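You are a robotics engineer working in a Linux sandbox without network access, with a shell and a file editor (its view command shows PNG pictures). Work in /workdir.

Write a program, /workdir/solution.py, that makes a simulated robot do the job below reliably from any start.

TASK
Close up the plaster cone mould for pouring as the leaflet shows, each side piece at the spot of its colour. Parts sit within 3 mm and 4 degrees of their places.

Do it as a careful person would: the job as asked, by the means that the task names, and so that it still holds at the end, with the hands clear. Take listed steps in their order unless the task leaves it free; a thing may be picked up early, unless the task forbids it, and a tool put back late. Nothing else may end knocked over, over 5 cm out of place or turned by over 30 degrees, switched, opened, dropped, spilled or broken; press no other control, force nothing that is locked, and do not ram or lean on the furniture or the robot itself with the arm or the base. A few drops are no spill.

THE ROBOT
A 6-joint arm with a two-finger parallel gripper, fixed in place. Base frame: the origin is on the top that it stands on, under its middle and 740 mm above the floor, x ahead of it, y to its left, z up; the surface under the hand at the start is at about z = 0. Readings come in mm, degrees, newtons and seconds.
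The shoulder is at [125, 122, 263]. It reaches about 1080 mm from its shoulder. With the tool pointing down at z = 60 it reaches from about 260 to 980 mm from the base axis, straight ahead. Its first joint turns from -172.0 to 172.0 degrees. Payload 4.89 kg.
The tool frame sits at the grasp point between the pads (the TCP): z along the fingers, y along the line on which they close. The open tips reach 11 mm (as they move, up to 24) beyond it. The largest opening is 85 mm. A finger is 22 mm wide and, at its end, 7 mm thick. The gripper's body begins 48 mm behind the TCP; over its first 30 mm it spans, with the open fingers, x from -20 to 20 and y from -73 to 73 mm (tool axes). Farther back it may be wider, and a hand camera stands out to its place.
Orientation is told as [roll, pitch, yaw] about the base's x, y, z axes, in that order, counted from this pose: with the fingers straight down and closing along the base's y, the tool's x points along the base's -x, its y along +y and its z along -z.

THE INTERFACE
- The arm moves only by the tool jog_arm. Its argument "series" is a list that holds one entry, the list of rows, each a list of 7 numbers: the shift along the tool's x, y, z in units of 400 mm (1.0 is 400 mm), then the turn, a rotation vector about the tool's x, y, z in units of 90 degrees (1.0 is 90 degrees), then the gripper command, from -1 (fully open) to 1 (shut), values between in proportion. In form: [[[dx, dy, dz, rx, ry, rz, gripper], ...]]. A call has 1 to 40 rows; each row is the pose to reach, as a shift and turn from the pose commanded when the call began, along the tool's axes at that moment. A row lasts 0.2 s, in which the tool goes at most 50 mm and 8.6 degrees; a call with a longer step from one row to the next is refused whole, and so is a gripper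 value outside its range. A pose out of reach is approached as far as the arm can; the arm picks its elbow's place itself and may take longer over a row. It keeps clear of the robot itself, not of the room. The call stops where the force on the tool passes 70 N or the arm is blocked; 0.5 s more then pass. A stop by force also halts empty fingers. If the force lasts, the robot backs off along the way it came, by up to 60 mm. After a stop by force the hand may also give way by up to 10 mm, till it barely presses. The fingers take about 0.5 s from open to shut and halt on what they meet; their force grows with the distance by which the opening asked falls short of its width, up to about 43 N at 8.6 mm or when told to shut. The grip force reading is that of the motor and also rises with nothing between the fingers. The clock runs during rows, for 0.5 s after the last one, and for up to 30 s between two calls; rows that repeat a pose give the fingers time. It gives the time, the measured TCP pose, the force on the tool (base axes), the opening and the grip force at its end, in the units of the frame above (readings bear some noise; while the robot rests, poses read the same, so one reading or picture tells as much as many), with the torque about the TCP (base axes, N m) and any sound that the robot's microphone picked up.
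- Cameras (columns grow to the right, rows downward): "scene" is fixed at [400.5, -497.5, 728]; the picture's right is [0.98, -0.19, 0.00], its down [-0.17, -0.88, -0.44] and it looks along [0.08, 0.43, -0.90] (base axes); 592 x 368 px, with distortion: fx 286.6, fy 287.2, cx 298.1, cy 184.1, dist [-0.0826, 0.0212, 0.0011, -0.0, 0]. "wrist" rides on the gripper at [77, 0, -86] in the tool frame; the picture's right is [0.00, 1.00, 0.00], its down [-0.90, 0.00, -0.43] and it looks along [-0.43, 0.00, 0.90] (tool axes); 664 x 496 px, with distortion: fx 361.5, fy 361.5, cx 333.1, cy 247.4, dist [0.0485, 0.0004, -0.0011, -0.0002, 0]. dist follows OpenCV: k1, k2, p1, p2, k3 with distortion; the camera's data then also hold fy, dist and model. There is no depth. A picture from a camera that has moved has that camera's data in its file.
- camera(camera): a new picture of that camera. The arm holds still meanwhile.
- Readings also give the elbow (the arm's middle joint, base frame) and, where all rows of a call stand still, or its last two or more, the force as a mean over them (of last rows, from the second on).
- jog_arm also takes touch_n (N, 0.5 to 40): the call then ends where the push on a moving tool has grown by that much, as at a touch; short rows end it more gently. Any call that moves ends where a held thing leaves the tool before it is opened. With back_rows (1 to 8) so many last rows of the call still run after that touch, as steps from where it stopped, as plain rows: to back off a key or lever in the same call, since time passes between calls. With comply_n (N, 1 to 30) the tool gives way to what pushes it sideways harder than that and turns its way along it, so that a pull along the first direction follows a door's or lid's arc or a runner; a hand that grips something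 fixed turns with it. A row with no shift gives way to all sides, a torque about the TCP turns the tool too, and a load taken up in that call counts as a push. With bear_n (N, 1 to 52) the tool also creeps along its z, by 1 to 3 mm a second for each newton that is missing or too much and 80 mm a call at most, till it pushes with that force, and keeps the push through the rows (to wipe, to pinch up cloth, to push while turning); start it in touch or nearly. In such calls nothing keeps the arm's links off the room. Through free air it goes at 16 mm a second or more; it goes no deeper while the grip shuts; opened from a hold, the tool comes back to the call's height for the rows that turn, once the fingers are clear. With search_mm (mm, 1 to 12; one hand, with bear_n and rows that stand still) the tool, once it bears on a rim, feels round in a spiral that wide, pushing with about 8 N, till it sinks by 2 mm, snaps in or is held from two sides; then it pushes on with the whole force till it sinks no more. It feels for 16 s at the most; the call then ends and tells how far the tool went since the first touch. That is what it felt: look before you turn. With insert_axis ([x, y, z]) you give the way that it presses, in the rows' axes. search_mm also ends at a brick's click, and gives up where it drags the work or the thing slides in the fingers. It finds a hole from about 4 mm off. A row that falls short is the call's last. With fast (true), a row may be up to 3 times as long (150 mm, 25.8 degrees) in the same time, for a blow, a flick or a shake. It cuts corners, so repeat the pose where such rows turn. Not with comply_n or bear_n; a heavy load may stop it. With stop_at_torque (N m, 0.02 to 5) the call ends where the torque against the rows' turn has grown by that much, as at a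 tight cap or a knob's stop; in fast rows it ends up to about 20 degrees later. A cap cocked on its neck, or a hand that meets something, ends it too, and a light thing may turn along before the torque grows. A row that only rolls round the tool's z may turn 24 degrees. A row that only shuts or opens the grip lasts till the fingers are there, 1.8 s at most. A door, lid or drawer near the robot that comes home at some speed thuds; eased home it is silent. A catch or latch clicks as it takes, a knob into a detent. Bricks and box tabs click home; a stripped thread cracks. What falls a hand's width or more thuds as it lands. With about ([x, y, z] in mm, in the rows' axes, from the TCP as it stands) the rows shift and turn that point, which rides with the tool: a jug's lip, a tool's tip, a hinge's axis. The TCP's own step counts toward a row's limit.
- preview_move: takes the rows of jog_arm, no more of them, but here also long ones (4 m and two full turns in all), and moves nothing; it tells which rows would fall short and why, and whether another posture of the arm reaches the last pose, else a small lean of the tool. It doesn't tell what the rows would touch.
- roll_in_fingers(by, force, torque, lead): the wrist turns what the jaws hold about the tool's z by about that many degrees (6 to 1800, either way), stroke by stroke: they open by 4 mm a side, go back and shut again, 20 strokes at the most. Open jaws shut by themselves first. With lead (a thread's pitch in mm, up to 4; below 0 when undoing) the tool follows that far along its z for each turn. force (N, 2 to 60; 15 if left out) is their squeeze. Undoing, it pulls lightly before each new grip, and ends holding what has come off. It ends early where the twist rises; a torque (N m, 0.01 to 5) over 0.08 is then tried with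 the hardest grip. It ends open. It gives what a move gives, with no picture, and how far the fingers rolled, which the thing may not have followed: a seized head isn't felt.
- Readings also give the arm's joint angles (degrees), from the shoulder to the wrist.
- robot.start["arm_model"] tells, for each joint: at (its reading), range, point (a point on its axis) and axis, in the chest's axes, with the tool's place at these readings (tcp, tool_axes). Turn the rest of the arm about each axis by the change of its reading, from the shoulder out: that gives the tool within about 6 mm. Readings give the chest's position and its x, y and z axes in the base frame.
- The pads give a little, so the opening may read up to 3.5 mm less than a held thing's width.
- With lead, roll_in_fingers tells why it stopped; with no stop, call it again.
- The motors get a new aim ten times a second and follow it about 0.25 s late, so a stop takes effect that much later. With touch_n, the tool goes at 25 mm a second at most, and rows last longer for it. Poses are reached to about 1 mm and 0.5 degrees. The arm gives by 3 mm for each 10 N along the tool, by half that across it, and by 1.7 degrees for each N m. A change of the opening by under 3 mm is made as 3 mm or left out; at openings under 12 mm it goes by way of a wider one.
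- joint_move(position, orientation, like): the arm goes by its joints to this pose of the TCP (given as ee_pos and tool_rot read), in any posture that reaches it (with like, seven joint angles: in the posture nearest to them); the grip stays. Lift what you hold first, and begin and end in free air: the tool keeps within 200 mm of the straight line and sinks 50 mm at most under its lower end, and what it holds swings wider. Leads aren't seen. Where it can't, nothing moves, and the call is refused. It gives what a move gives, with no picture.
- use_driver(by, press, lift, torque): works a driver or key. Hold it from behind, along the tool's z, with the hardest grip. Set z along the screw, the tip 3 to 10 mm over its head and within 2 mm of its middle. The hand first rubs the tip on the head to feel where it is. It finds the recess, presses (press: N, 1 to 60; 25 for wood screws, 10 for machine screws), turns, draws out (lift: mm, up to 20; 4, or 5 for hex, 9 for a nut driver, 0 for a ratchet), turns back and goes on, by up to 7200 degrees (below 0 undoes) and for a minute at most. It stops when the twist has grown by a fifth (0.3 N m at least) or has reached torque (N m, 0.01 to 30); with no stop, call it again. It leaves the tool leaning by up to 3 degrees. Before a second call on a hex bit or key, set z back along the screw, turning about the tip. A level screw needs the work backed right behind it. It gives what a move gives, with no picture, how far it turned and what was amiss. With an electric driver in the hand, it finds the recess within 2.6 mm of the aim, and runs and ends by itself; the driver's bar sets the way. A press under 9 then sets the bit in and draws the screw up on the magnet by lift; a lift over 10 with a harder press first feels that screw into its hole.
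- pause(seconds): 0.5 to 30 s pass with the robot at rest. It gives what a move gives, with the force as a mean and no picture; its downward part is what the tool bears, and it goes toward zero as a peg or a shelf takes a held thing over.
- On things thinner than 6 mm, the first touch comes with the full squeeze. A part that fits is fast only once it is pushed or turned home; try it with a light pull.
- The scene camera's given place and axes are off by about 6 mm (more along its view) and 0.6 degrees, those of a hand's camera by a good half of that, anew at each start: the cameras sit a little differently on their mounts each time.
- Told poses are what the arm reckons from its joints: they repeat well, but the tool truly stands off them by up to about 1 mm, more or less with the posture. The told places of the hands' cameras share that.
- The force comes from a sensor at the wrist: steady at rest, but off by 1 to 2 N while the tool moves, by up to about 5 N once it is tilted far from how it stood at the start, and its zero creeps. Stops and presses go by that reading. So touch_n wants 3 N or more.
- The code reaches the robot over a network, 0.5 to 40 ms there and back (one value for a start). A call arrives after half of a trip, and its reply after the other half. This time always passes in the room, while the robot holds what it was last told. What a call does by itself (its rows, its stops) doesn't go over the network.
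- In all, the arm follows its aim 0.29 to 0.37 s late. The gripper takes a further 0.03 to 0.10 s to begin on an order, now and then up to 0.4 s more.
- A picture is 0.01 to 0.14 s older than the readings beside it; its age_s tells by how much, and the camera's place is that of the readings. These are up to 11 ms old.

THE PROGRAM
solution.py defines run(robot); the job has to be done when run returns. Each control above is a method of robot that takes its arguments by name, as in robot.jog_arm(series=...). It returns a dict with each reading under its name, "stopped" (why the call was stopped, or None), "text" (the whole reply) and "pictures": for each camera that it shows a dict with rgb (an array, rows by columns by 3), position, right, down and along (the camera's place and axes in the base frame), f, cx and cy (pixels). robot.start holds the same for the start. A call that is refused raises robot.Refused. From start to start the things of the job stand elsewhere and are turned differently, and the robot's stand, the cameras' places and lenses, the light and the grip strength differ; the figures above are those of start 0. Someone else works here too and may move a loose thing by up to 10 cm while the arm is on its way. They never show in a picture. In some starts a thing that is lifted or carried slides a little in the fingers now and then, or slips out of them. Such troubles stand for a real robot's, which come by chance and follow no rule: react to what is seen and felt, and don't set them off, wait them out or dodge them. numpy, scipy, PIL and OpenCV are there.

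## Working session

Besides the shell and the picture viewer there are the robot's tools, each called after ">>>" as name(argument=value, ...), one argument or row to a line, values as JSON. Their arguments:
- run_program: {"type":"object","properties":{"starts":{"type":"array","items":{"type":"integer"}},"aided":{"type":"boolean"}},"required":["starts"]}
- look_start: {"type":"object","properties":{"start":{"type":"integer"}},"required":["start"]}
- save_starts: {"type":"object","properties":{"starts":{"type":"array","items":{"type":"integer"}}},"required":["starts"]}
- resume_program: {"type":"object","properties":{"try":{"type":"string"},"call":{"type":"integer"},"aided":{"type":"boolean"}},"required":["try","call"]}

Start 0 reads:
t: 0.0
ee_pos: [588.2, -132.0, 336.9]
tool_rot: [0.0, 0.0, 0.0]
wrist_force: [0.0, 0.0, 0.0]
torque: [0.0, 0.0, 0.0]
grip_width: 85.1
grip_force: 0.0
joint angles: [-28.3, 6.8, 0.0, 98.9, 105.7, 90.0, -28.3]
elbow: [108.1, -18.0, 684.9]
chest position: [-0.0, -0.0, 263.1]
chest axes: [[1.0, 0.0, 0.0], [0.0, 1.0, 0.0], [0.0, 0.0, 1.0]]
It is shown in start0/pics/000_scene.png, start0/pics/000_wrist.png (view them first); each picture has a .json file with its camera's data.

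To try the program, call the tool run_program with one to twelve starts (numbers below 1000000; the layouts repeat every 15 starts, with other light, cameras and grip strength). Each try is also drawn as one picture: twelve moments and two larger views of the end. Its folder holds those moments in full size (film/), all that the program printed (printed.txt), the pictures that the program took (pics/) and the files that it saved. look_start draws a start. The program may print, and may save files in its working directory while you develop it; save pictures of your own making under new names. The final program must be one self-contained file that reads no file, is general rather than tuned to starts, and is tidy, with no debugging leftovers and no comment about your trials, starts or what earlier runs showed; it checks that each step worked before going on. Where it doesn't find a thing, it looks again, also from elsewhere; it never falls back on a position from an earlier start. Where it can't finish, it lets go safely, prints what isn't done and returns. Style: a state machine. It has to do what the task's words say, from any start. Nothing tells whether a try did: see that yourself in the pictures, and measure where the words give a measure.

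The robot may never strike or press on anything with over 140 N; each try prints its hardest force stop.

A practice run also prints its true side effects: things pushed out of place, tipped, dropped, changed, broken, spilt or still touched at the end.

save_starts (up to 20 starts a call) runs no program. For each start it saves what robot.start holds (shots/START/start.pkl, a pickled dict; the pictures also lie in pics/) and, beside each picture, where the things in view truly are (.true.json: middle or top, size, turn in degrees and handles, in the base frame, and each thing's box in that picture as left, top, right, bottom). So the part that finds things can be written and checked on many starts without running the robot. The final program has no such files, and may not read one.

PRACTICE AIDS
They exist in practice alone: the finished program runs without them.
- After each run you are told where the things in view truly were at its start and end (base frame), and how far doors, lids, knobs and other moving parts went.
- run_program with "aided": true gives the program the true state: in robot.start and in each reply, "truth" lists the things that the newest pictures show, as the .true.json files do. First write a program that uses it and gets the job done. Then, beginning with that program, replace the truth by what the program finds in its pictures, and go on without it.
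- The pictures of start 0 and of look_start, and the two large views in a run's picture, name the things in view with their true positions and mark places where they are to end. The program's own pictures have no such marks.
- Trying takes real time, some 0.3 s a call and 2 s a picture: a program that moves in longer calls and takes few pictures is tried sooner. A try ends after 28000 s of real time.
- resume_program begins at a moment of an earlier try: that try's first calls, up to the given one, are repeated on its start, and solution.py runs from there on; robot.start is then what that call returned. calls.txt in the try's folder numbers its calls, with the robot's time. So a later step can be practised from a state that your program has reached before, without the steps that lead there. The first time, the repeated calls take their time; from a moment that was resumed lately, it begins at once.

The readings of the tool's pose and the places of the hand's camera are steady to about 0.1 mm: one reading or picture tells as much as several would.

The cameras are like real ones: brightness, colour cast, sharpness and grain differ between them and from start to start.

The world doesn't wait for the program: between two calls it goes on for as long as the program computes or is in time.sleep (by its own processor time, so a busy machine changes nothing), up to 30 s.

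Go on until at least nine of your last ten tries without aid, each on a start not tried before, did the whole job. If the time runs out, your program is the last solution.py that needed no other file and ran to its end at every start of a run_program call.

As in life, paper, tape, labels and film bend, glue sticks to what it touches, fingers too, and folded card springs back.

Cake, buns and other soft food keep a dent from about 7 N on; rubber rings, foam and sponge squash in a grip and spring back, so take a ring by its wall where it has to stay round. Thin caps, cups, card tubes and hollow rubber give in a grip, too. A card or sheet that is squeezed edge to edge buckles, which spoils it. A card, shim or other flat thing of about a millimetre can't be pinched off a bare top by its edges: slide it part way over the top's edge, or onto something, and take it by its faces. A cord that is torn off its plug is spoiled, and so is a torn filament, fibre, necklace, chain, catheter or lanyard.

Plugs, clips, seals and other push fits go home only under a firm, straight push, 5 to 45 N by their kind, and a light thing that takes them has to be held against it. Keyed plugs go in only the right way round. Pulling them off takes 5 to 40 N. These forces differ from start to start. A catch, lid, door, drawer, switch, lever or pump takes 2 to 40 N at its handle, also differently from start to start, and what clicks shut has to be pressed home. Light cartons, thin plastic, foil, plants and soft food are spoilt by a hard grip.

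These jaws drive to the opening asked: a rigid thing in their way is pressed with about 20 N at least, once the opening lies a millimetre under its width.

```bash
cd /workdir; ls -laR . | head -50; cat start0/pics/*.json; nproc; free -g; python3 --version
```

```text
.:
total 16
drwxr-xr-x  4 agent agent 4096 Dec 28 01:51 .
drwxr-xr-x 22 root  root  4096 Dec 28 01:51 ..
drwxr-xr-x  2 agent agent 4096 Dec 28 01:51 pics
drwxr-xr-x  3 agent agent 4096 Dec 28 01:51 start0

./pics:
total 8
drwxr-xr-x 2 agent agent 4096 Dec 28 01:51 .
drwxr-xr-x 4 agent agent 4096 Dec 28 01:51 ..

./start0:
total 12
drwxr-xr-x 3 agent agent 4096 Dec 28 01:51 .
drwxr-xr-x 4 agent agent 4096 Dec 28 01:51 ..
drwxr-xr-x 2 agent agent 4096 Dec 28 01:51 pics

./start0/pics:
total 792
drwxr-xr-x 2 agent agent   4096 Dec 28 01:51 .
drwxr-xr-x 3 agent agent   4096 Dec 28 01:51 ..
-rw-r--r-- 1 agent agent    271 Jan  1  1970 000_scene.json
-rw-r--r-- 1 agent agent 331275 Jan  1  1970 000_scene.png
-rw-r--r-- 1 agent agent    272 Jan  1  1970 000_wrist.json
-rw-r--r-- 1 agent agent 458781 Jan  1  1970 000_wrist.png
{"position": [400.5, -497.5, 728.0], "right": [0.9815, -0.1915, 0.0], "down": [-0.172, -0.8815, -0.4398], "along": [0.0842, 0.4316, -0.8981], "f": 286.6, "cx": 298.1, "cy": 184.1, "fy": 287.2, "dist": [-0.0826, 0.0212, 0.0011, -0.0, 0], "model": "radial", "age_s": 0.103}{"position": [511.4, -132.5, 423.1], "right": [-0.0009, 1.0, -0.0002], "down": [0.9029, 0.0009, 0.4298], "along": [0.4298, 0.0003, -0.9029], "f": 361.5, "cx": 333.1, "cy": 247.4, "fy": 361.5, "dist": [0.0485, 0.0004, -0.0011, -0.0002, 0], "model": "radial", "age_s": 0.13}2
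               total        used        free      shared  buff/cache   available
Mem:               3           0           3           0           0           3
Swap:              0           0           0
Python 3.13.15
```

View /workdir/start0/pics/000_scene.png

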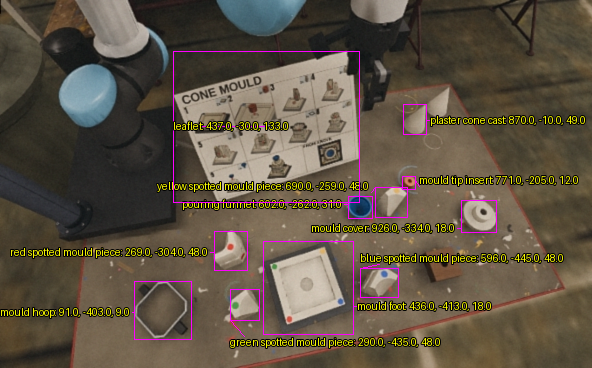

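View /workdir/start0/pics/000_wrist.png

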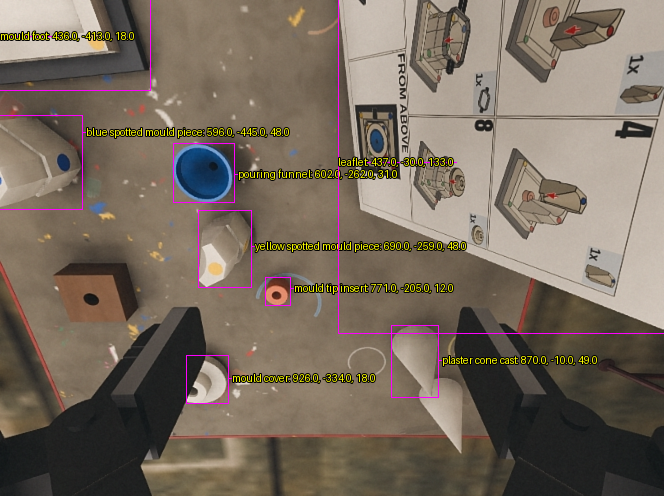

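>>> save_starts(
  starts=[0,1,2,3,4,5,6,7,8,9,10,11,12,13,14],
)

```text
shots/0: start.pkl, pics/000_scene.true.json, pics/000_wrist.true.json
shots/1: start.pkl, pics/000_scene.true.json, pics/000_wrist.true.json
shots/2: start.pkl, pics/000_scene.true.json, pics/000_wrist.true.json
shots/3: start.pkl, pics/000_scene.true.json, pics/000_wrist.true.json
shots/4: start.pkl, pics/000_scene.true.json, pics/000_wrist.true.json
shots/5: start.pkl, pics/000_scene.true.json, pics/000_wrist.true.json
shots/6: start.pkl, pics/000_scene.true.json, pics/000_wrist.true.json
shots/7: start.pkl, pics/000_scene.true.json, pics/000_wrist.true.json
shots/8: start.pkl, pics/000_scene.true.json, pics/000_wrist.true.json
shots/9: start.pkl, pics/000_scene.true.json, pics/000_wrist.true.json
shots/10: start.pkl, pics/000_scene.true.json, pics/000_wrist.true.json
shots/11: start.pkl, pics/000_scene.true.json, pics/000_wrist.true.json
shots/12: start.pkl, pics/000_scene.true.json, pics/000_wrist.true.json
shots/13: start.pkl, pics/000_scene.true.json, pics/000_wrist.true.json
shots/14: start.pkl, pics/000_scene.true.json, pics/000_wrist.true.json
```

>>> look_start(
  start=1,
)

```text
t: 0.0
ee_pos: [550.1, 115.1, 351.9]
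tool_rot: [0.0, 0.0, -0.1]
wrist_force: [0.0, 0.0, 0.0]
torque: [0.0, 0.0, 0.0]
grip_width: 85.3
grip_force: 0.0
joint angles: [-2.2, 0.7, 0.0, 103.2, 103.8, 90.0, -2.1]
elbow: [64.9, 7.0, 688.1]
chest position: [-0.1, 0.1, 262.9]
chest axes: [[1.0, -0.0002, 0.0], [0.0002, 1.0, 0.0], [0.0, 0.0, 1.0]]
pictures: runs/002_start1/pics/000_scene.png, runs/002_start1/pics/000_wrist.png
```

```bash
cd /workdir; ls -R shots/0 runs; cat shots/0/pics/000_scene.true.json; echo; cat shots/0/pics/000_wrist.true.json; python3 -c "
import pickle
s=pickle.load(open('shots/0/start.pkl','rb'))
for k,v in s.items():
    if k!='pictures': print(k,v)
for c,p in s['pictures'].items():
    print(c,{k:(v if k!='rgb' else v.shape) for k,v in p.items()})
"; pip list 2>/dev/null
```

```text
runs:
002_start1

runs/002_start1:
pics

runs/002_start1/pics:
000_scene.json
000_scene.png
000_wrist.json
000_wrist.png

shots/0:
pics
start.pkl

shots/0/pics:
000_scene.json
000_scene.png
000_scene.true.json
000_wrist.json
000_wrist.png
000_wrist.true.json
{"time_s": 0.0, "things": [{"name": "mould foot", "centre": [436.0, -413.0, 18.0], "size": [170.0, 170.0, 36.0], "yaw": -173.0, "tilt": 0, "foot_top_z": [0.0, 36.0], "box": [263, 241, 353, 334]}, {"name": "mould tip insert", "centre": [771.0, -205.0, 12.0], "size": [30.0, 30.0, 24.0], "yaw": -60.0, "tilt": 0, "foot_top_z": [0.0, 24.0], "box": [402, 176, 415, 189]}, {"name": "red spotted mould piece", "centre": [269.0, -304.0, 48.0], "size": [55.0, 62.0, 95.0], "yaw": -79.0, "tilt": 0, "foot_top_z": [0.0, 95.0], "box": [214, 231, 247, 270]}, {"name": "blue spotted mould piece", "centre": [596.0, -445.0, 48.0], "size": [49.0, 60.0, 95.0], "yaw": -45.0, "tilt": 0, "foot_top_z": [0.0, 95.0], "box": [360, 268, 398, 297]}, {"name": "yellow spotted mould piece",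 "centre": [690.0, -259.0, 48.0], "size": [49.0, 48.0, 95.0], "yaw": -152.0, "tilt": 0, "foot_top_z": [0.0, 95.0], "box": [375, 187, 407, 217]}, {"name": "green spotted mould piece", "centre": [290.0, -435.0, 48.0], "size": [55.0, 48.0, 95.0], "yaw": -153.0, "tilt": 0, "foot_top_z": [0.0, 95.0], "box": [230, 289, 259, 320]}, {"name": "mould hoop", "centre": [91.0, -403.0, 9.0], "size": [156.0, 102.0, 18.0], "yaw": -49.0, "tilt": 0, "foot_top_z": [0.0, 18.0], "box": [134, 281, 191, 339]}, {"name": "mould cover", "centre": [926.0, -334.0, 18.0], "size": [88.0, 88.0, 36.0], "yaw": -109.0, "tilt": 0, "foot_top_z": [0.0, 36.0], "box": [461, 200, 496, 232]}, {"name": "pouring funnel", "centre": [602.0, -262.0, 31.0], "size": [58.0, 55.0, 62.0], "yaw": 98.0, "tilt": 0, "foot_top_z": [0.0, 62.0], "box": [348, 196, 372, 218]}, {"name": "leaflet", "centre": [437.0, -30.0, 133.0], "size": [420.0, 193.0, 265.0], "yaw": 8.0, "tilt": 0, "foot_top_z": [0.0, 265.0], "box": [173, 51, 359, 202]}, {"name": "plaster cone cast", "centre": [870.0, -10.0, 49.0], "size": [67.0, 67.0, 97.0], "yaw": 0.0, "tilt": 0, "foot_top_z": [0.0, 97.0], "box": [403, 104, 426, 134]}]}
{"time_s": 0.0, "things": [{"name": "mould foot", "centre": [436.0, -413.0, 18.0], "size": [170.0, 170.0, 36.0], "yaw": -173.0, "tilt": 0, "foot_top_z": [0.0, 36.0], "box": [-14, -13, 150, 90]}, {"name": "mould tip insert", "centre": [771.0, -205.0, 12.0], "size": [30.0, 30.0, 24.0], "yaw": -60.0, "tilt": 0, "foot_top_z": [0.0, 24.0], "box": [265, 277, 290, 305]}, {"name": "red spotted mould piece", "centre": [269.0, -304.0, 48.0], "size": [55.0, 62.0, 95.0], "yaw": -79.0, "tilt": 0, "foot_top_z": [0.0, 95.0]}, {"name": "blue spotted mould piece", "centre": [596.0, -445.0, 48.0], "size": [49.0, 60.0, 95.0], "yaw": -45.0, "tilt":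 0, "foot_top_z": [0.0, 95.0], "box": [-8, 115, 82, 209]}, {"name": "yellow spotted mould piece", "centre": [690.0, -259.0, 48.0], "size": [49.0, 48.0, 95.0], "yaw": -152.0, "tilt": 0, "foot_top_z": [0.0, 95.0], "box": [198, 210, 251, 287]}, {"name": "green spotted mould piece", "centre": [290.0, -435.0, 48.0], "size": [55.0, 48.0, 95.0], "yaw": -153.0, "tilt": 0, "foot_top_z": [0.0, 95.0]}, {"name": "mould hoop", "centre": [91.0, -403.0, 9.0], "size": [156.0, 102.0, 18.0], "yaw": -49.0, "tilt": 0, "foot_top_z": [0.0, 18.0]}, {"name": "mould cover", "centre": [926.0, -334.0, 18.0], "size": [88.0, 88.0, 36.0], "yaw": -109.0, "tilt": 0, "foot_top_z": [0.0, 36.0], "box": [186, 355, 228, 403]}, {"name": "pouring funnel", "centre": [602.0, -262.0, 31.0], "size": [58.0, 55.0, 62.0], "yaw": 98.0, "tilt": 0, "foot_top_z": [0.0, 62.0], "box": [173, 143, 234, 202]}, {"name": "leaflet", "centre": [437.0, -30.0, 133.0], "size": [420.0, 193.0, 265.0], "yaw": 8.0, "tilt": 0, "foot_top_z": [0.0, 265.0], "box": [338, -13, 680, 333]}, {"name": "plaster cone cast", "centre": [870.0, -10.0, 49.0], "size": [67.0, 67.0, 97.0], "yaw": 0.0, "tilt": 0, "foot_top_z": [0.0, 97.0], "box": [391, 325, 438, 397]}]}stopped None
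text t: 0.0
ee_pos: [588.2, -132.0, 336.9]
tool_rot: [0.0, 0.0, 0.0]
wrist_force: [0.0, 0.0, 0.0]
torque: [0.0, 0.0, 0.0]
grip_width: 85.1
grip_force: 0.0
joint angles: [-28.3, 6.8, 0.0, 98.9, 105.7, 90.0, -28.3]
elbow: [108.1, -18.0, 684.9]
chest position: [-0.0, -0.0, 263.1]
chest axes: [[1.0, 0.0, 0.0], [0.0, 1.0, 0.0], [0.0, 0.0, 1.0]]
t 0.0
ee_pos [588.2, -132.0, 336.9]
tool_rot [0.0, 0.0, 0.0]
wrist_force [0.0, 0.0, 0.0]
torque [0.0, 0.0, 0.0]
grip_width 85.1
grip_force 0.0
joint angles [-28.3, 6.8, 0.0, 98.9, 105.7, 90.0, -28.3]
elbow [108.1, -18.0, 684.9]
chest position [-0.0, -0.0, 263.1]
chest axes [[1.0, 0.0, 0.0], [0.0, 1.0, 0.0], [0.0, 0.0, 1.0]]
arm_model {'at': [-28.27, 6.84, 0.0, 98.89, 105.71, 90.0, -28.28], 'range': [[-170.0, 170.0], [-95.0, 112.0], [0.0, 0.0], [2.0, 164.0], [-66.0, 273.0], [-170.0, 170.0], [-175.0, 175.0]], 'point': [[60.0, 0.0, 0.0], [125.4, 121.5, 0.0], [125.4, 121.5, 0.0], [107.9, -17.8, 422.0], [440.2, -196.5, 315.8], [500.4, -84.7, 315.8], [588.4, -132.0, 215.7]], 'axis': [[0.0, 0.0, 1.0], [0.4736, 0.8807, 0.0], [0.0, 0.0, 0.0], [0.4736, 0.8807, 0.0], [-0.4736, -0.8807, 0.0], [-0.8807, 0.4736, 0.0003], [-0.0003, 0.0001, -1.0]], 'slides': [False, False, False, False, False, False, False], 'tcp': [588.4, -132.0, 73.7], 'tool_axes': [[-1.0, -0.0002, 0.0003], [-0.0002, 1.0, 0.0001], [-0.0003, 0.0001, -1.0]]}
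scene {'position': array([ 400.5, -497.5,  728. ]), 'right': array([ 0.9815, -0.1915,  0.    ]), 'down': array([-0.172 , -0.8815, -0.4398]), 'along': array([ 0.0842,  0.4316, -0.8981]), 'f': 286.6, 'cx': 298.1, 'cy': 184.1, 'fy': 287.2, 'dist': array([-0.0826,  0.0212,  0.0011, -0.    ,  0.    ]), 'model': 'radial', 'age_s': 0.103, 'rgb': (368, 592, 3)}
wrist {'position': array([ 511.4, -132.5,  423.1]), 'right': array([-9.e-04,  1.e+00, -2.e-04]), 'down': array([9.029e-01, 9.000e-04, 4.298e-01]), 'along': array([ 4.298e-01,  3.000e-04, -9.029e-01]), 'f': 361.5, 'cx': 333.1, 'cy': 247.4, 'fy': 361.5, 'dist': array([ 0.0485,  0.0004, -0.0011, -0.0002,  0.    ]), 'model': 'radial', 'age_s': 0.13, 'rgb': (496, 664, 3)}
```

View /workdir/runs/002_start1/pics/000_scene.png

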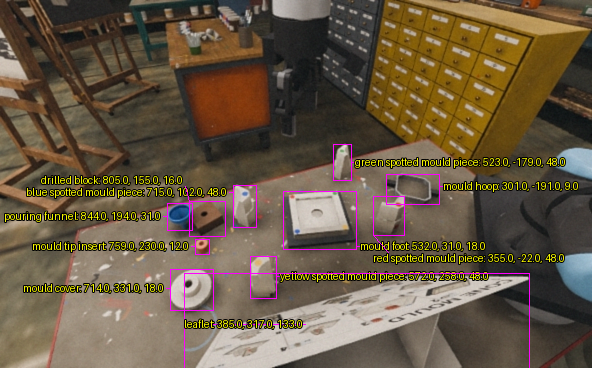

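View /workdir/runs/002_start1/pics/000_wrist.png

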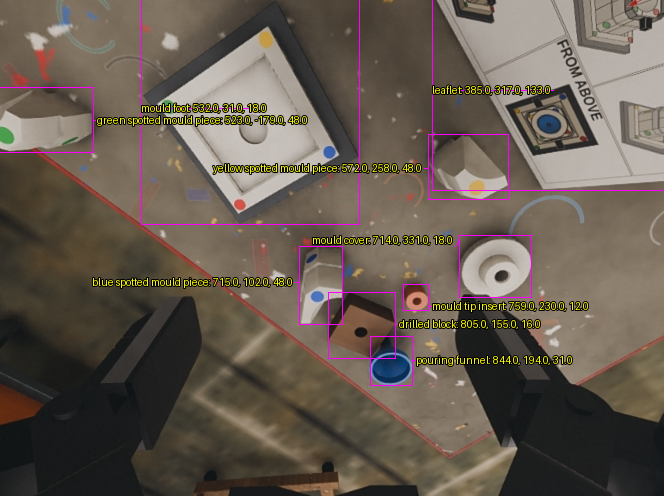

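```bash
cd /workdir; mkdir -p dev/img; cat > dev/mont.py <<'E'
import pickle,numpy as np,cv2
for cam,n in (('scene',3),('wrist',3)):
    ims=[]
    for i in range(15):
        s=pickle.load(open(f'shots/{i}/start.pkl','rb'))
        im=s['pictures'][cam]['rgb'][:,:,::-1].copy()
        p=s['pictures'][cam]
        print(cam,i,im.shape,p['position'],p['f'],p['dist'],p['model'], s['ee_pos'],s['tool_rot'])
        im=cv2.resize(im,(592,368) if cam=='scene' else (592,442))
        cv2.putText(im,str(i),(5,25),0,1,(0,255,255),2)
        ims.append(im)
    for k,(a,b) in enumerate(((0,9),(9,15))):
        rows=[np.hstack(ims[j:j+3]) for j in range(a,b,3)]
        cv2.imwrite(f'dev/img/m_{cam}{k}.png',np.vstack(rows))
E
python3 dev/mont.py; python3 - <<'E'
import json
for i in range(15):
    d={}
    for c in ('scene','wrist'):
        for t in json.load(open(f'/workdir/shots/{i}/pics/000_{c}.true.json'))['things']: d[t['name']]=t
    print(i)
    for n,t in d.items(): print('   ',n,t['centre'],t['size'],t['yaw'],t['tilt'],t['foot_top_z'])
E
```

```text
scene 0 (368, 592, 3) [ 400.5 -497.5  728. ] 286.6 [-0.0826  0.0212  0.0011 -0.      0.    ] radial [588.2, -132.0, 336.9] [0.0, 0.0, 0.0]
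scene 1 (368, 592, 3) [401.7 496.  569.3] 271.6 [-0.0826  0.0212  0.0011 -0.      0.    ] radial [550.1, 115.1, 351.9] [0.0, 0.0, -0.1]
scene 2 (368, 592, 3) [ 400.8 -498.6  567.6] 217.3 [-0.0826  0.0212  0.0011 -0.      0.    ] radial [496.6, -301.2, 308.5] [0.0, 0.0, 0.0]
scene 3 (368, 592, 3) [ 402.  -647.2  728.5] 242.4 [-0.0826  0.0212  0.0011 -0.      0.    ] radial [339.7, 346.3, 299.4] [-0.1, 0.0, 0.0]
scene 4 (368, 592, 3) [  52.2 -647.1  568.6] 271.2 [-0.0826  0.0212  0.0011 -0.      0.    ] radial [758.1, 61.3, 155.3] [0.0, 0.0, 0.0]
scene 5 (368, 592, 3) [  52.4 -497.1  568.7] 243.8 [-0.0826  0.0212  0.0011 -0.      0.    ] radial [476.4, -282.8, 344.6] [0.0, 0.0, 0.0]
scene 6 (368, 592, 3) [ 398.8 -646.2  569. ] 284.0 [-0.0826  0.0212  0.0011 -0.      0.    ] radial [346.4, -298.0, 310.8] [0.0, 0.0, -0.1]
scene 7 (368, 592, 3) [ 398.  -646.6  568.9] 231.7 [-0.0826  0.0212  0.0011 -0.      0.    ] radial [97.2, -451.9, 286.2] [-0.1, 0.0, -0.1]
scene 8 (368, 592, 3) [  53.  -498.6  728.4] 250.0 [-0.0826  0.0212  0.0011 -0.      0.    ] radial [607.1, 6.1, 353.1] [0.0, 0.0, 0.0]
scene 9 (368, 592, 3) [ 400.5 -496.5  568.5] 217.3 [-0.0826  0.0212  0.0011 -0.      0.    ] radial [617.9, 69.7, 353.9] [0.0, -0.1, 0.0]
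scene 10 (368, 592, 3) [ 220.6 -496.9  568.3] 246.5 [-0.0826  0.0212  0.0011 -0.      0.    ] radial [760.2, 97.9, 155.6] [-0.1, 0.0, 0.0]
scene 11 (368, 592, 3) [ 221.3 -646.4  568.8] 252.2 [-0.0826  0.0212  0.0011 -0.      0.    ] radial [761.2, 110.2, 155.5] [0.0, 0.0, 0.0]
scene 12 (368, 592, 3) [ 400.5 -496.7  568.5] 287.3 [-0.0826  0.0212  0.0011 -0.      0.    ] radial [505.0, -225.1, 331.4] [0.0, 0.0, 0.0]
scene 13 (368, 592, 3) [223.1 500.  728.3] 229.6 [-0.0826  0.0212  0.0011 -0.      0.    ] radial [447.1, 180.5, 355.2] [0.0, -0.1, 0.0]
scene 14 (368, 592, 3) [ 399.3 -645.6  569.5] 280.2 [-0.0826  0.0212  0.0011 -0.      0.    ] radial [518.2, 80.3, 332.5] [0.0, 0.0, 0.0]
wrist 0 (496, 664, 3) [ 511.4 -132.5  423.1] 361.5 [ 0.0485  0.0004 -0.0011 -0.0002  0.    ] radial [588.2, -132.0, 336.9] [0.0, 0.0, 0.0]
wrist 1 (496, 664, 3) [472.4 116.  438.3] 361.5 [ 0.0485  0.0004 -0.0011 -0.0002  0.    ] radial [550.1, 115.1, 351.9] [0.0, 0.0, -0.1]
wrist 2 (496, 664, 3) [ 420.1 -300.3  394.9] 361.5 [ 0.0485  0.0004 -0.0011 -0.0002  0.    ] radial [496.6, -301.2, 308.5] [0.0, 0.0, 0.0]
wrist 3 (496, 664, 3) [262.9 346.  385.5] 361.5 [ 0.0485  0.0004 -0.0011 -0.0002  0.    ] radial [339.7, 346.3, 299.4] [-0.1, 0.0, 0.0]
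wrist 4 (496, 664, 3) [681.5  61.7 241.7] 361.5 [ 0.0485  0.0004 -0.0011 -0.0002  0.    ] radial [758.1, 61.3, 155.3] [0.0, 0.0, 0.0]
wrist 5 (496, 664, 3) [ 400.3 -282.9  430.9] 361.5 [ 0.0485  0.0004 -0.0011 -0.0002  0.    ] radial [476.4, -282.8, 344.6] [0.0, 0.0, 0.0]
wrist 6 (496, 664, 3) [ 268.7 -297.6  397. ] 361.5 [ 0.0485  0.0004 -0.0011 -0.0002  0.    ] radial [346.4, -298.0, 310.8] [0.0, 0.0, -0.1]
wrist 7 (496, 664, 3) [  21.  -452.1  372.1] 361.5 [ 0.0485  0.0004 -0.0011 -0.0002  0.    ] radial [97.2, -451.9, 286.2] [-0.1, 0.0, -0.1]
wrist 8 (496, 664, 3) [530.    6.6 439.4] 361.5 [ 0.0485  0.0004 -0.0011 -0.0002  0.    ] radial [607.1, 6.1, 353.1] [0.0, 0.0, 0.0]
wrist 9 (496, 664, 3) [540.4  69.7 440.3] 361.5 [ 0.0485  0.0004 -0.0011 -0.0002  0.    ] radial [617.9, 69.7, 353.9] [0.0, -0.1, 0.0]
wrist 10 (496, 664, 3) [682.9  97.6 242.5] 361.5 [ 0.0485  0.0004 -0.0011 -0.0002  0.    ] radial [760.2, 97.9, 155.6] [-0.1, 0.0, 0.0]
wrist 11 (496, 664, 3) [684.9 110.1 241.8] 361.5 [ 0.0485  0.0004 -0.0011 -0.0002  0.    ] radial [761.2, 110.2, 155.5] [0.0, 0.0, 0.0]
wrist 12 (496, 664, 3) [ 427.5 -225.3  418.2] 361.5 [ 0.0485  0.0004 -0.0011 -0.0002  0.    ] radial [505.0, -225.1, 331.4] [0.0, 0.0, 0.0]
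wrist 13 (496, 664, 3) [370.7 180.7 441.3] 361.5 [ 0.0485  0.0004 -0.0011 -0.0002  0.    ] radial [447.1, 180.5, 355.2] [0.0, -0.1, 0.0]
wrist 14 (496, 664, 3) [441.7  79.8 419. ] 361.5 [ 0.0485  0.0004 -0.0011 -0.0002  0.    ] radial [518.2, 80.3, 332.5] [0.0, 0.0, 0.0]
0
    mould foot [436.0, -413.0, 18.0] [170.0, 170.0, 36.0] -173.0 0 [0.0, 36.0]
    mould tip insert [771.0, -205.0, 12.0] [30.0, 30.0, 24.0] -60.0 0 [0.0, 24.0]
    red spotted mould piece [269.0, -304.0, 48.0] [55.0, 62.0, 95.0] -79.0 0 [0.0, 95.0]
    blue spotted mould piece [596.0, -445.0, 48.0] [49.0, 60.0, 95.0] -45.0 0 [0.0, 95.0]
    yellow spotted mould piece [690.0, -259.0, 48.0] [49.0, 48.0, 95.0] -152.0 0 [0.0, 95.0]
    green spotted mould piece [290.0, -435.0, 48.0] [55.0, 48.0, 95.0] -153.0 0 [0.0, 95.0]
    mould hoop [91.0, -403.0, 9.0] [156.0, 102.0, 18.0] -49.0 0 [0.0, 18.0]
    mould cover [926.0, -334.0, 18.0] [88.0, 88.0, 36.0] -109.0 0 [0.0, 36.0]
    pouring funnel [602.0, -262.0, 31.0] [58.0, 55.0, 62.0] 98.0 0 [0.0, 62.0]
    leaflet [437.0, -30.0, 133.0] [420.0, 193.0, 265.0] 8.0 0 [0.0, 265.0]
    plaster cone cast [870.0, -10.0, 49.0] [67.0, 67.0, 97.0] 0.0 0 [0.0, 97.0]
1
    mould foot [532.0, 31.0, 18.0] [170.0, 170.0, 36.0] -60.0 0 [0.0, 36.0]
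    mould tip insert [759.0, 230.0, 12.0] [30.0, 30.0, 24.0] 133.0 0 [0.0, 24.0]
    red spotted mould piece [355.0, -22.0, 48.0] [55.0, 62.0, 95.0] 95.0 0 [0.0, 95.0]
    blue spotted mould piece [715.0, 102.0, 48.0] [49.0, 60.0, 95.0] 80.0 0 [0.0, 95.0]
    yellow spotted mould piece [572.0, 258.0, 48.0] [49.0, 48.0, 95.0] 122.0 0 [0.0, 95.0]
    green spotted mould piece [523.0, -179.0, 48.0] [55.0, 48.0, 95.0] 72.0 0 [0.0, 95.0]
    mould hoop [301.0, -191.0, 9.0] [156.0, 102.0, 18.0] 4.0 0 [0.0, 18.0]
    mould cover [714.0, 331.0, 18.0] [88.0, 88.0, 36.0] 6.0 0 [0.0, 36.0]
    pouring funnel [844.0, 194.0, 31.0] [58.0, 55.0, 62.0] 180.0 0 [0.0, 62.0]
    leaflet [385.0, 317.0, 133.0] [420.0, 193.0, 265.0] 38.0 0 [0.0, 265.0]
    drilled block [805.0, 155.0, 16.0] [70.0, 70.0, 32.0] 64.0 0 [0.0, 32.0]
2
    mould foot [564.0, -454.0, 18.0] [170.0, 170.0, 36.0] -88.0 0 [0.0, 36.0]
    mould tip insert [525.0, -270.0, 12.0] [30.0, 30.0, 24.0] -100.0 0 [0.0, 24.0]
    red spotted mould piece [452.0, -306.0, 48.0] [55.0, 62.0, 95.0] 114.0 0 [0.0, 95.0]
    blue spotted mould piece [645.0, -255.0, 48.0] [49.0, 60.0, 95.0] -114.0 0 [0.0, 95.0]
    yellow spotted mould piece [784.0, -253.0, 48.0] [49.0, 48.0, 95.0] 91.0 0 [0.0, 95.0]
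    green spotted mould piece [324.0, -389.0, 48.0] [55.0, 48.0, 95.0] 132.0 0 [0.0, 95.0]
    mould hoop [168.0, -430.0, 9.0] [156.0, 102.0, 18.0] 127.0 0 [0.0, 18.0]
    mould cover [932.0, -220.0, 18.0] [88.0, 88.0, 36.0] 73.0 0 [0.0, 36.0]
    pouring funnel [890.0, -434.0, 31.0] [58.0, 55.0, 62.0] 138.0 0 [0.0, 62.0]
    leaflet [481.0, -34.0, 133.0] [420.0, 193.0, 265.0] -9.0 0 [0.0, 265.0]
    drilled block [770.0, -435.0, 16.0] [70.0, 70.0, 32.0] 0.0 0 [0.0, 32.0]
3
    mould foot [284.0, 296.0, 18.0] [170.0, 170.0, 36.0] -84.0 0 [0.0, 36.0]
    mould tip insert [416.0, 544.0, 12.0] [30.0, 30.0, 24.0] 46.0 0 [0.0, 24.0]
    red spotted mould piece [319.0, 124.0, 48.0] [55.0, 62.0, 95.0] -137.0 0 [0.0, 95.0]
    blue spotted mould piece [310.0, 505.0, 48.0] [49.0, 60.0, 95.0] -27.0 0 [0.0, 95.0]
    yellow spotted mould piece [194.0, 570.0, 48.0] [49.0, 48.0, 95.0] -92.0 0 [0.0, 95.0]
    green spotted mould piece [450.0, 242.0, 48.0] [55.0, 48.0, 95.0] 16.0 0 [0.0, 95.0]
    mould hoop [256.0, -19.0, 9.0] [156.0, 102.0, 18.0] 155.0 0 [0.0, 18.0]
    mould cover [255.0, 760.0, 18.0] [88.0, 88.0, 36.0] -51.0 0 [0.0, 36.0]
    pouring funnel [440.0, 462.0, 31.0] [58.0, 55.0, 62.0] -173.0 0 [0.0, 62.0]
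    leaflet [-20.0, 434.0, 133.0] [420.0, 193.0, 265.0] 96.0 0 [0.0, 265.0]
    drilled block [385.0, 670.0, 16.0] [70.0, 70.0, 32.0] 90.0 0 [0.0, 32.0]
4
    mould foot [455.0, -359.0, 18.0] [170.0, 170.0, 36.0] 4.0 0 [0.0, 36.0]
    mould tip insert [366.0, -508.0, 12.0] [30.0, 30.0, 24.0] 97.0 0 [0.0, 24.0]
    red spotted mould piece [238.0, -258.0, 48.0] [55.0, 62.0, 95.0] 56.0 0 [0.0, 95.0]
    blue spotted mould piece [658.0, -312.0, 48.0] [49.0, 60.0, 95.0] -86.0 0 [0.0, 95.0]
    yellow spotted mould piece [570.0, -203.0, 48.0] [49.0, 48.0, 95.0] -91.0 0 [0.0, 95.0]
    green spotted mould piece [290.0, -424.0, 48.0] [55.0, 48.0, 95.0] -149.0 0 [0.0, 95.0]
    mould hoop [74.0, -414.0, 9.0] [156.0, 102.0, 18.0] 68.0 0 [0.0, 18.0]
    mould cover [826.0, -319.0, 18.0] [88.0, 88.0, 36.0] 139.0 0 [0.0, 36.0]
    pouring funnel [732.0, -136.0, 31.0] [58.0, 55.0, 62.0] 9.0 0 [0.0, 62.0]
    plaster cone cast [970.0, 40.0, 49.0] [67.0, 67.0, 97.0] 0.0 0 [0.0, 97.0]
    leaflet [438.0, -44.0, 133.0] [420.0, 193.0, 265.0] 6.0 0 [0.0, 265.0]
5
    mould foot [454.0, -380.0, 18.0] [170.0, 170.0, 36.0] -64.0 0 [0.0, 36.0]
    mould tip insert [482.0, -204.0, 12.0] [30.0, 30.0, 24.0] -106.0 0 [0.0, 24.0]
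    red spotted mould piece [256.0, -241.0, 48.0] [55.0, 62.0, 95.0] -60.0 0 [0.0, 95.0]
    blue spotted mould piece [620.0, -340.0, 48.0] [49.0, 60.0, 95.0] 157.0 0 [0.0, 95.0]
    yellow spotted mould piece [653.0, -248.0, 48.0] [49.0, 48.0, 95.0] -129.0 0 [0.0, 95.0]
    green spotted mould piece [259.0, -448.0, 48.0] [55.0, 48.0, 95.0] 166.0 0 [0.0, 95.0]
    mould hoop [115.0, -341.0, 9.0] [156.0, 102.0, 18.0] -67.0 0 [0.0, 18.0]
    mould cover [661.0, -455.0, 18.0] [88.0, 88.0, 36.0] -16.0 0 [0.0, 36.0]
    pouring funnel [901.0, -343.0, 31.0] [58.0, 55.0, 62.0] 22.0 0 [0.0, 62.0]
    leaflet [528.0, -41.0, 133.0] [420.0, 193.0, 265.0] 1.0 0 [0.0, 265.0]
6
    mould foot [555.0, -29.0, 18.0] [170.0, 170.0, 36.0] 57.0 0 [0.0, 36.0]
    mould tip insert [641.0, 171.0, 12.0] [30.0, 30.0, 24.0] -93.0 0 [0.0, 24.0]
    red spotted mould piece [343.0, -91.0, 48.0] [55.0, 62.0, 95.0] 130.0 0 [0.0, 95.0]
    blue spotted mould piece [734.0, 96.0, 48.0] [49.0, 60.0, 95.0] 2.0 0 [0.0, 95.0]
    yellow spotted mould piece [616.0, 247.0, 48.0] [49.0, 48.0, 95.0] 77.0 0 [0.0, 95.0]
    green spotted mould piece [465.0, -192.0, 48.0] [55.0, 48.0, 95.0] 22.0 0 [0.0, 95.0]
    mould hoop [297.0, -267.0, 9.0] [156.0, 102.0, 18.0] 29.0 0 [0.0, 18.0]
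    mould cover [803.0, 412.0, 18.0] [88.0, 88.0, 36.0] 97.0 0 [0.0, 36.0]
    pouring funnel [906.0, 196.0, 31.0] [58.0, 55.0, 62.0] 19.0 0 [0.0, 62.0]
7
    mould foot [486.0, -350.0, 18.0] [170.0, 170.0, 36.0] -84.0 0 [0.0, 36.0]
    mould tip insert [436.0, -213.0, 12.0] [30.0, 30.0, 24.0] -155.0 0 [0.0, 24.0]
    red spotted mould piece [337.0, -186.0, 48.0] [55.0, 62.0, 95.0] 118.0 0 [0.0, 95.0]
    blue spotted mould piece [690.0, -232.0, 48.0] [49.0, 60.0, 95.0] -136.0 0 [0.0, 95.0]
    yellow spotted mould piece [549.0, -179.0, 48.0] [49.0, 48.0, 95.0] 29.0 0 [0.0, 95.0]
    green spotted mould piece [314.0, -443.0, 48.0] [55.0, 48.0, 95.0] 59.0 0 [0.0, 95.0]
    mould hoop [185.0, -270.0, 9.0] [156.0, 102.0, 18.0] 70.0 0 [0.0, 18.0]
    mould cover [802.0, -273.0, 18.0] [88.0, 88.0, 36.0] -112.0 0 [0.0, 36.0]
    pouring funnel [665.0, -368.0, 31.0] [58.0, 55.0, 62.0] 64.0 0 [0.0, 62.0]
8
    mould foot [428.0, -369.0, 18.0] [170.0, 170.0, 36.0] -4.0 0 [0.0, 36.0]
    mould tip insert [282.0, -430.0, 12.0] [30.0, 30.0, 24.0] 127.0 0 [0.0, 24.0]
    red spotted mould piece [202.0, -233.0, 48.0] [55.0, 62.0, 95.0] -156.0 0 [0.0, 95.0]
    blue spotted mould piece [591.0, -384.0, 48.0] [49.0, 60.0, 95.0] -70.0 0 [0.0, 95.0]
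    yellow spotted mould piece [536.0, -200.0, 48.0] [49.0, 48.0, 95.0] 36.0 0 [0.0, 95.0]
    green spotted mould piece [207.0, -471.0, 48.0] [55.0, 48.0, 95.0] 58.0 0 [0.0, 95.0]
    mould hoop [67.0, -419.0, 9.0] [156.0, 102.0, 18.0] 93.0 0 [0.0, 18.0]
    mould cover [743.0, -301.0, 18.0] [88.0, 88.0, 36.0] 66.0 0 [0.0, 36.0]
    pouring funnel [752.0, -512.0, 31.0] [58.0, 55.0, 62.0] 58.0 0 [0.0, 62.0]
    leaflet [467.0, -34.0, 133.0] [420.0, 193.0, 265.0] -6.0 0 [0.0, 265.0]
    plaster cone cast [820.0, -10.0, 49.0] [67.0, 67.0, 97.0] 0.0 0 [0.0, 97.0]
9
    mould foot [524.0, -239.0, 18.0] [170.0, 170.0, 36.0] -100.0 0 [0.0, 36.0]
    mould tip insert [461.0, -456.0, 12.0] [30.0, 30.0, 24.0] -119.0 0 [0.0, 24.0]
    red spotted mould piece [307.0, -326.0, 48.0] [55.0, 62.0, 95.0] -108.0 0 [0.0, 95.0]
    blue spotted mould piece [573.0, -389.0, 48.0] [49.0, 60.0, 95.0] -77.0 0 [0.0, 95.0]
    yellow spotted mould piece [676.0, -322.0, 48.0] [49.0, 48.0, 95.0] 160.0 0 [0.0, 95.0]
    green spotted mould piece [386.0, -436.0, 48.0] [55.0, 48.0, 95.0] 160.0 0 [0.0, 95.0]
    mould hoop [141.0, -330.0, 9.0] [156.0, 102.0, 18.0] 64.0 0 [0.0, 18.0]
    mould cover [900.0, -158.0, 18.0] [88.0, 88.0, 36.0] -83.0 0 [0.0, 36.0]
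    pouring funnel [606.0, -483.0, 31.0] [58.0, 55.0, 62.0] 124.0 0 [0.0, 62.0]
    leaflet [450.0, 4.0, 133.0] [420.0, 193.0, 265.0] 0.0 0 [0.0, 265.0]
    plaster cone cast [870.0, 40.0, 49.0] [67.0, 67.0, 97.0] 0.0 0 [0.0, 97.0]
10
    mould foot [510.0, -300.0, 18.0] [170.0, 170.0, 36.0] 74.0 0 [0.0, 36.0]
    mould tip insert [551.0, -492.0, 12.0] [30.0, 30.0, 24.0] -29.0 0 [0.0, 24.0]
    red spotted mould piece [343.0, -276.0, 48.0] [55.0, 62.0, 95.0] 37.0 0 [0.0, 95.0]
    blue spotted mould piece [659.0, -460.0, 48.0] [49.0, 60.0, 95.0] -124.0 0 [0.0, 95.0]
    yellow spotted mould piece [669.0, -221.0, 48.0] [49.0, 48.0, 95.0] -121.0 0 [0.0, 95.0]
    green spotted mould piece [465.0, -451.0, 48.0] [55.0, 48.0, 95.0] -11.0 0 [0.0, 95.0]
    mould hoop [101.0, -331.0, 9.0] [156.0, 102.0, 18.0] -62.0 0 [0.0, 18.0]
    mould cover [889.0, -231.0, 18.0] [88.0, 88.0, 36.0] 66.0 0 [0.0, 36.0]
    pouring funnel [856.0, -406.0, 31.0] [58.0, 55.0, 62.0] 82.0 0 [0.0, 62.0]
    plaster cone cast [970.0, 40.0, 49.0] [67.0, 67.0, 97.0] 0.0 0 [0.0, 97.0]
    leaflet [463.0, -54.0, 133.0] [420.0, 193.0, 265.0] 5.0 0 [0.0, 265.0]
11
    mould foot [437.0, -337.0, 18.0] [170.0, 170.0, 36.0] -173.0 0 [0.0, 36.0]
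    mould tip insert [740.0, -204.0, 12.0] [30.0, 30.0, 24.0] 72.0 0 [0.0, 24.0]
    red spotted mould piece [397.0, -161.0, 48.0] [55.0, 62.0, 95.0] 114.0 0 [0.0, 95.0]
    blue spotted mould piece [525.0, -171.0, 48.0] [49.0, 60.0, 95.0] -144.0 0 [0.0, 95.0]
    yellow spotted mould piece [726.0, -79.0, 48.0] [49.0, 48.0, 95.0] 145.0 0 [0.0, 95.0]
    green spotted mould piece [226.0, -226.0, 48.0] [55.0, 48.0, 95.0] -84.0 0 [0.0, 95.0]
    mould hoop [150.0, -379.0, 9.0] [156.0, 102.0, 18.0] -49.0 0 [0.0, 18.0]
    mould cover [858.0, -205.0, 18.0] [88.0, 88.0, 36.0] 141.0 0 [0.0, 36.0]
    pouring funnel [633.0, -345.0, 31.0] [58.0, 55.0, 62.0] -108.0 0 [0.0, 62.0]
    plaster cone cast [970.0, 90.0, 49.0] [67.0, 67.0, 97.0] 0.0 0 [0.0, 97.0]
    leaflet [450.0, 15.0, 133.0] [420.0, 193.0, 265.0] -7.0 0 [0.0, 265.0]
12
    mould foot [484.0, -378.0, 18.0] [170.0, 170.0, 36.0] 179.0 0 [0.0, 36.0]
    mould tip insert [447.0, -242.0, 12.0] [30.0, 30.0, 24.0] 129.0 0 [0.0, 24.0]
    red spotted mould piece [323.0, -206.0, 48.0] [55.0, 62.0, 95.0] 67.0 0 [0.0, 95.0]
    blue spotted mould piece [682.0, -333.0, 48.0] [49.0, 60.0, 95.0] -13.0 0 [0.0, 95.0]
    yellow spotted mould piece [735.0, -106.0, 48.0] [49.0, 48.0, 95.0] 156.0 0 [0.0, 95.0]
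    green spotted mould piece [279.0, -381.0, 48.0] [55.0, 48.0, 95.0] -56.0 0 [0.0, 95.0]
    mould hoop [106.0, -311.0, 9.0] [156.0, 102.0, 18.0] 159.0 0 [0.0, 18.0]
    mould cover [914.0, -382.0, 18.0] [88.0, 88.0, 36.0] 166.0 0 [0.0, 36.0]
    pouring funnel [707.0, -457.0, 31.0] [58.0, 55.0, 62.0] -153.0 0 [0.0, 62.0]
    leaflet [459.0, -13.0, 133.0] [420.0, 193.0, 265.0] 1.0 0 [0.0, 265.0]
    drilled block [770.0, -385.0, 16.0] [70.0, 70.0, 32.0] 0.0 0 [0.0, 32.0]
13
    mould foot [271.0, 472.0, 18.0] [170.0, 170.0, 36.0] 101.0 0 [0.0, 36.0]
    mould tip insert [427.0, 518.0, 12.0] [30.0, 30.0, 24.0] 20.0 0 [0.0, 24.0]
    red spotted mould piece [232.0, 265.0, 48.0] [55.0, 62.0, 95.0] 177.0 0 [0.0, 95.0]
    blue spotted mould piece [307.0, 664.0, 48.0] [49.0, 60.0, 95.0] 36.0 0 [0.0, 95.0]
    yellow spotted mould piece [226.0, 637.0, 48.0] [49.0, 48.0, 95.0] -83.0 0 [0.0, 95.0]
    green spotted mould piece [336.0, 244.0, 48.0] [55.0, 48.0, 95.0] 33.0 0 [0.0, 95.0]
    mould hoop [357.0, 45.0, 9.0] [156.0, 102.0, 18.0] 71.0 0 [0.0, 18.0]
    mould cover [185.0, 800.0, 18.0] [88.0, 88.0, 36.0] -99.0 0 [0.0, 36.0]
    pouring funnel [442.0, 702.0, 17.0] [58.0, 55.0, 62.0] -178.0 68 [-31.0, 65.0]
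14
    mould foot [476.0, -355.0, 18.0] [170.0, 170.0, 36.0] 94.0 0 [0.0, 36.0]
    mould tip insert [241.0, -408.0, 12.0] [30.0, 30.0, 24.0] -4.0 0 [0.0, 24.0]
    red spotted mould piece [274.0, -262.0, 48.0] [55.0, 62.0, 95.0] -129.0 0 [0.0, 95.0]
    blue spotted mould piece [627.0, -353.0, 48.0] [49.0, 60.0, 95.0] -137.0 0 [0.0, 95.0]
    yellow spotted mould piece [650.0, -205.0, 48.0] [49.0, 48.0, 95.0] -54.0 0 [0.0, 95.0]
    green spotted mould piece [313.0, -418.0, 48.0] [55.0, 48.0, 95.0] 63.0 0 [0.0, 95.0]
    mould hoop [102.0, -355.0, 9.0] [156.0, 102.0, 18.0] -145.0 0 [0.0, 18.0]
    mould cover [889.0, -336.0, 18.0] [88.0, 88.0, 36.0] -42.0 0 [0.0, 36.0]
    pouring funnel [741.0, -263.0, 31.0] [58.0, 55.0, 62.0] -134.0 0 [0.0, 62.0]
    leaflet [454.0, -32.0, 133.0] [420.0, 193.0, 265.0] 7.0 0 [0.0, 265.0]
```

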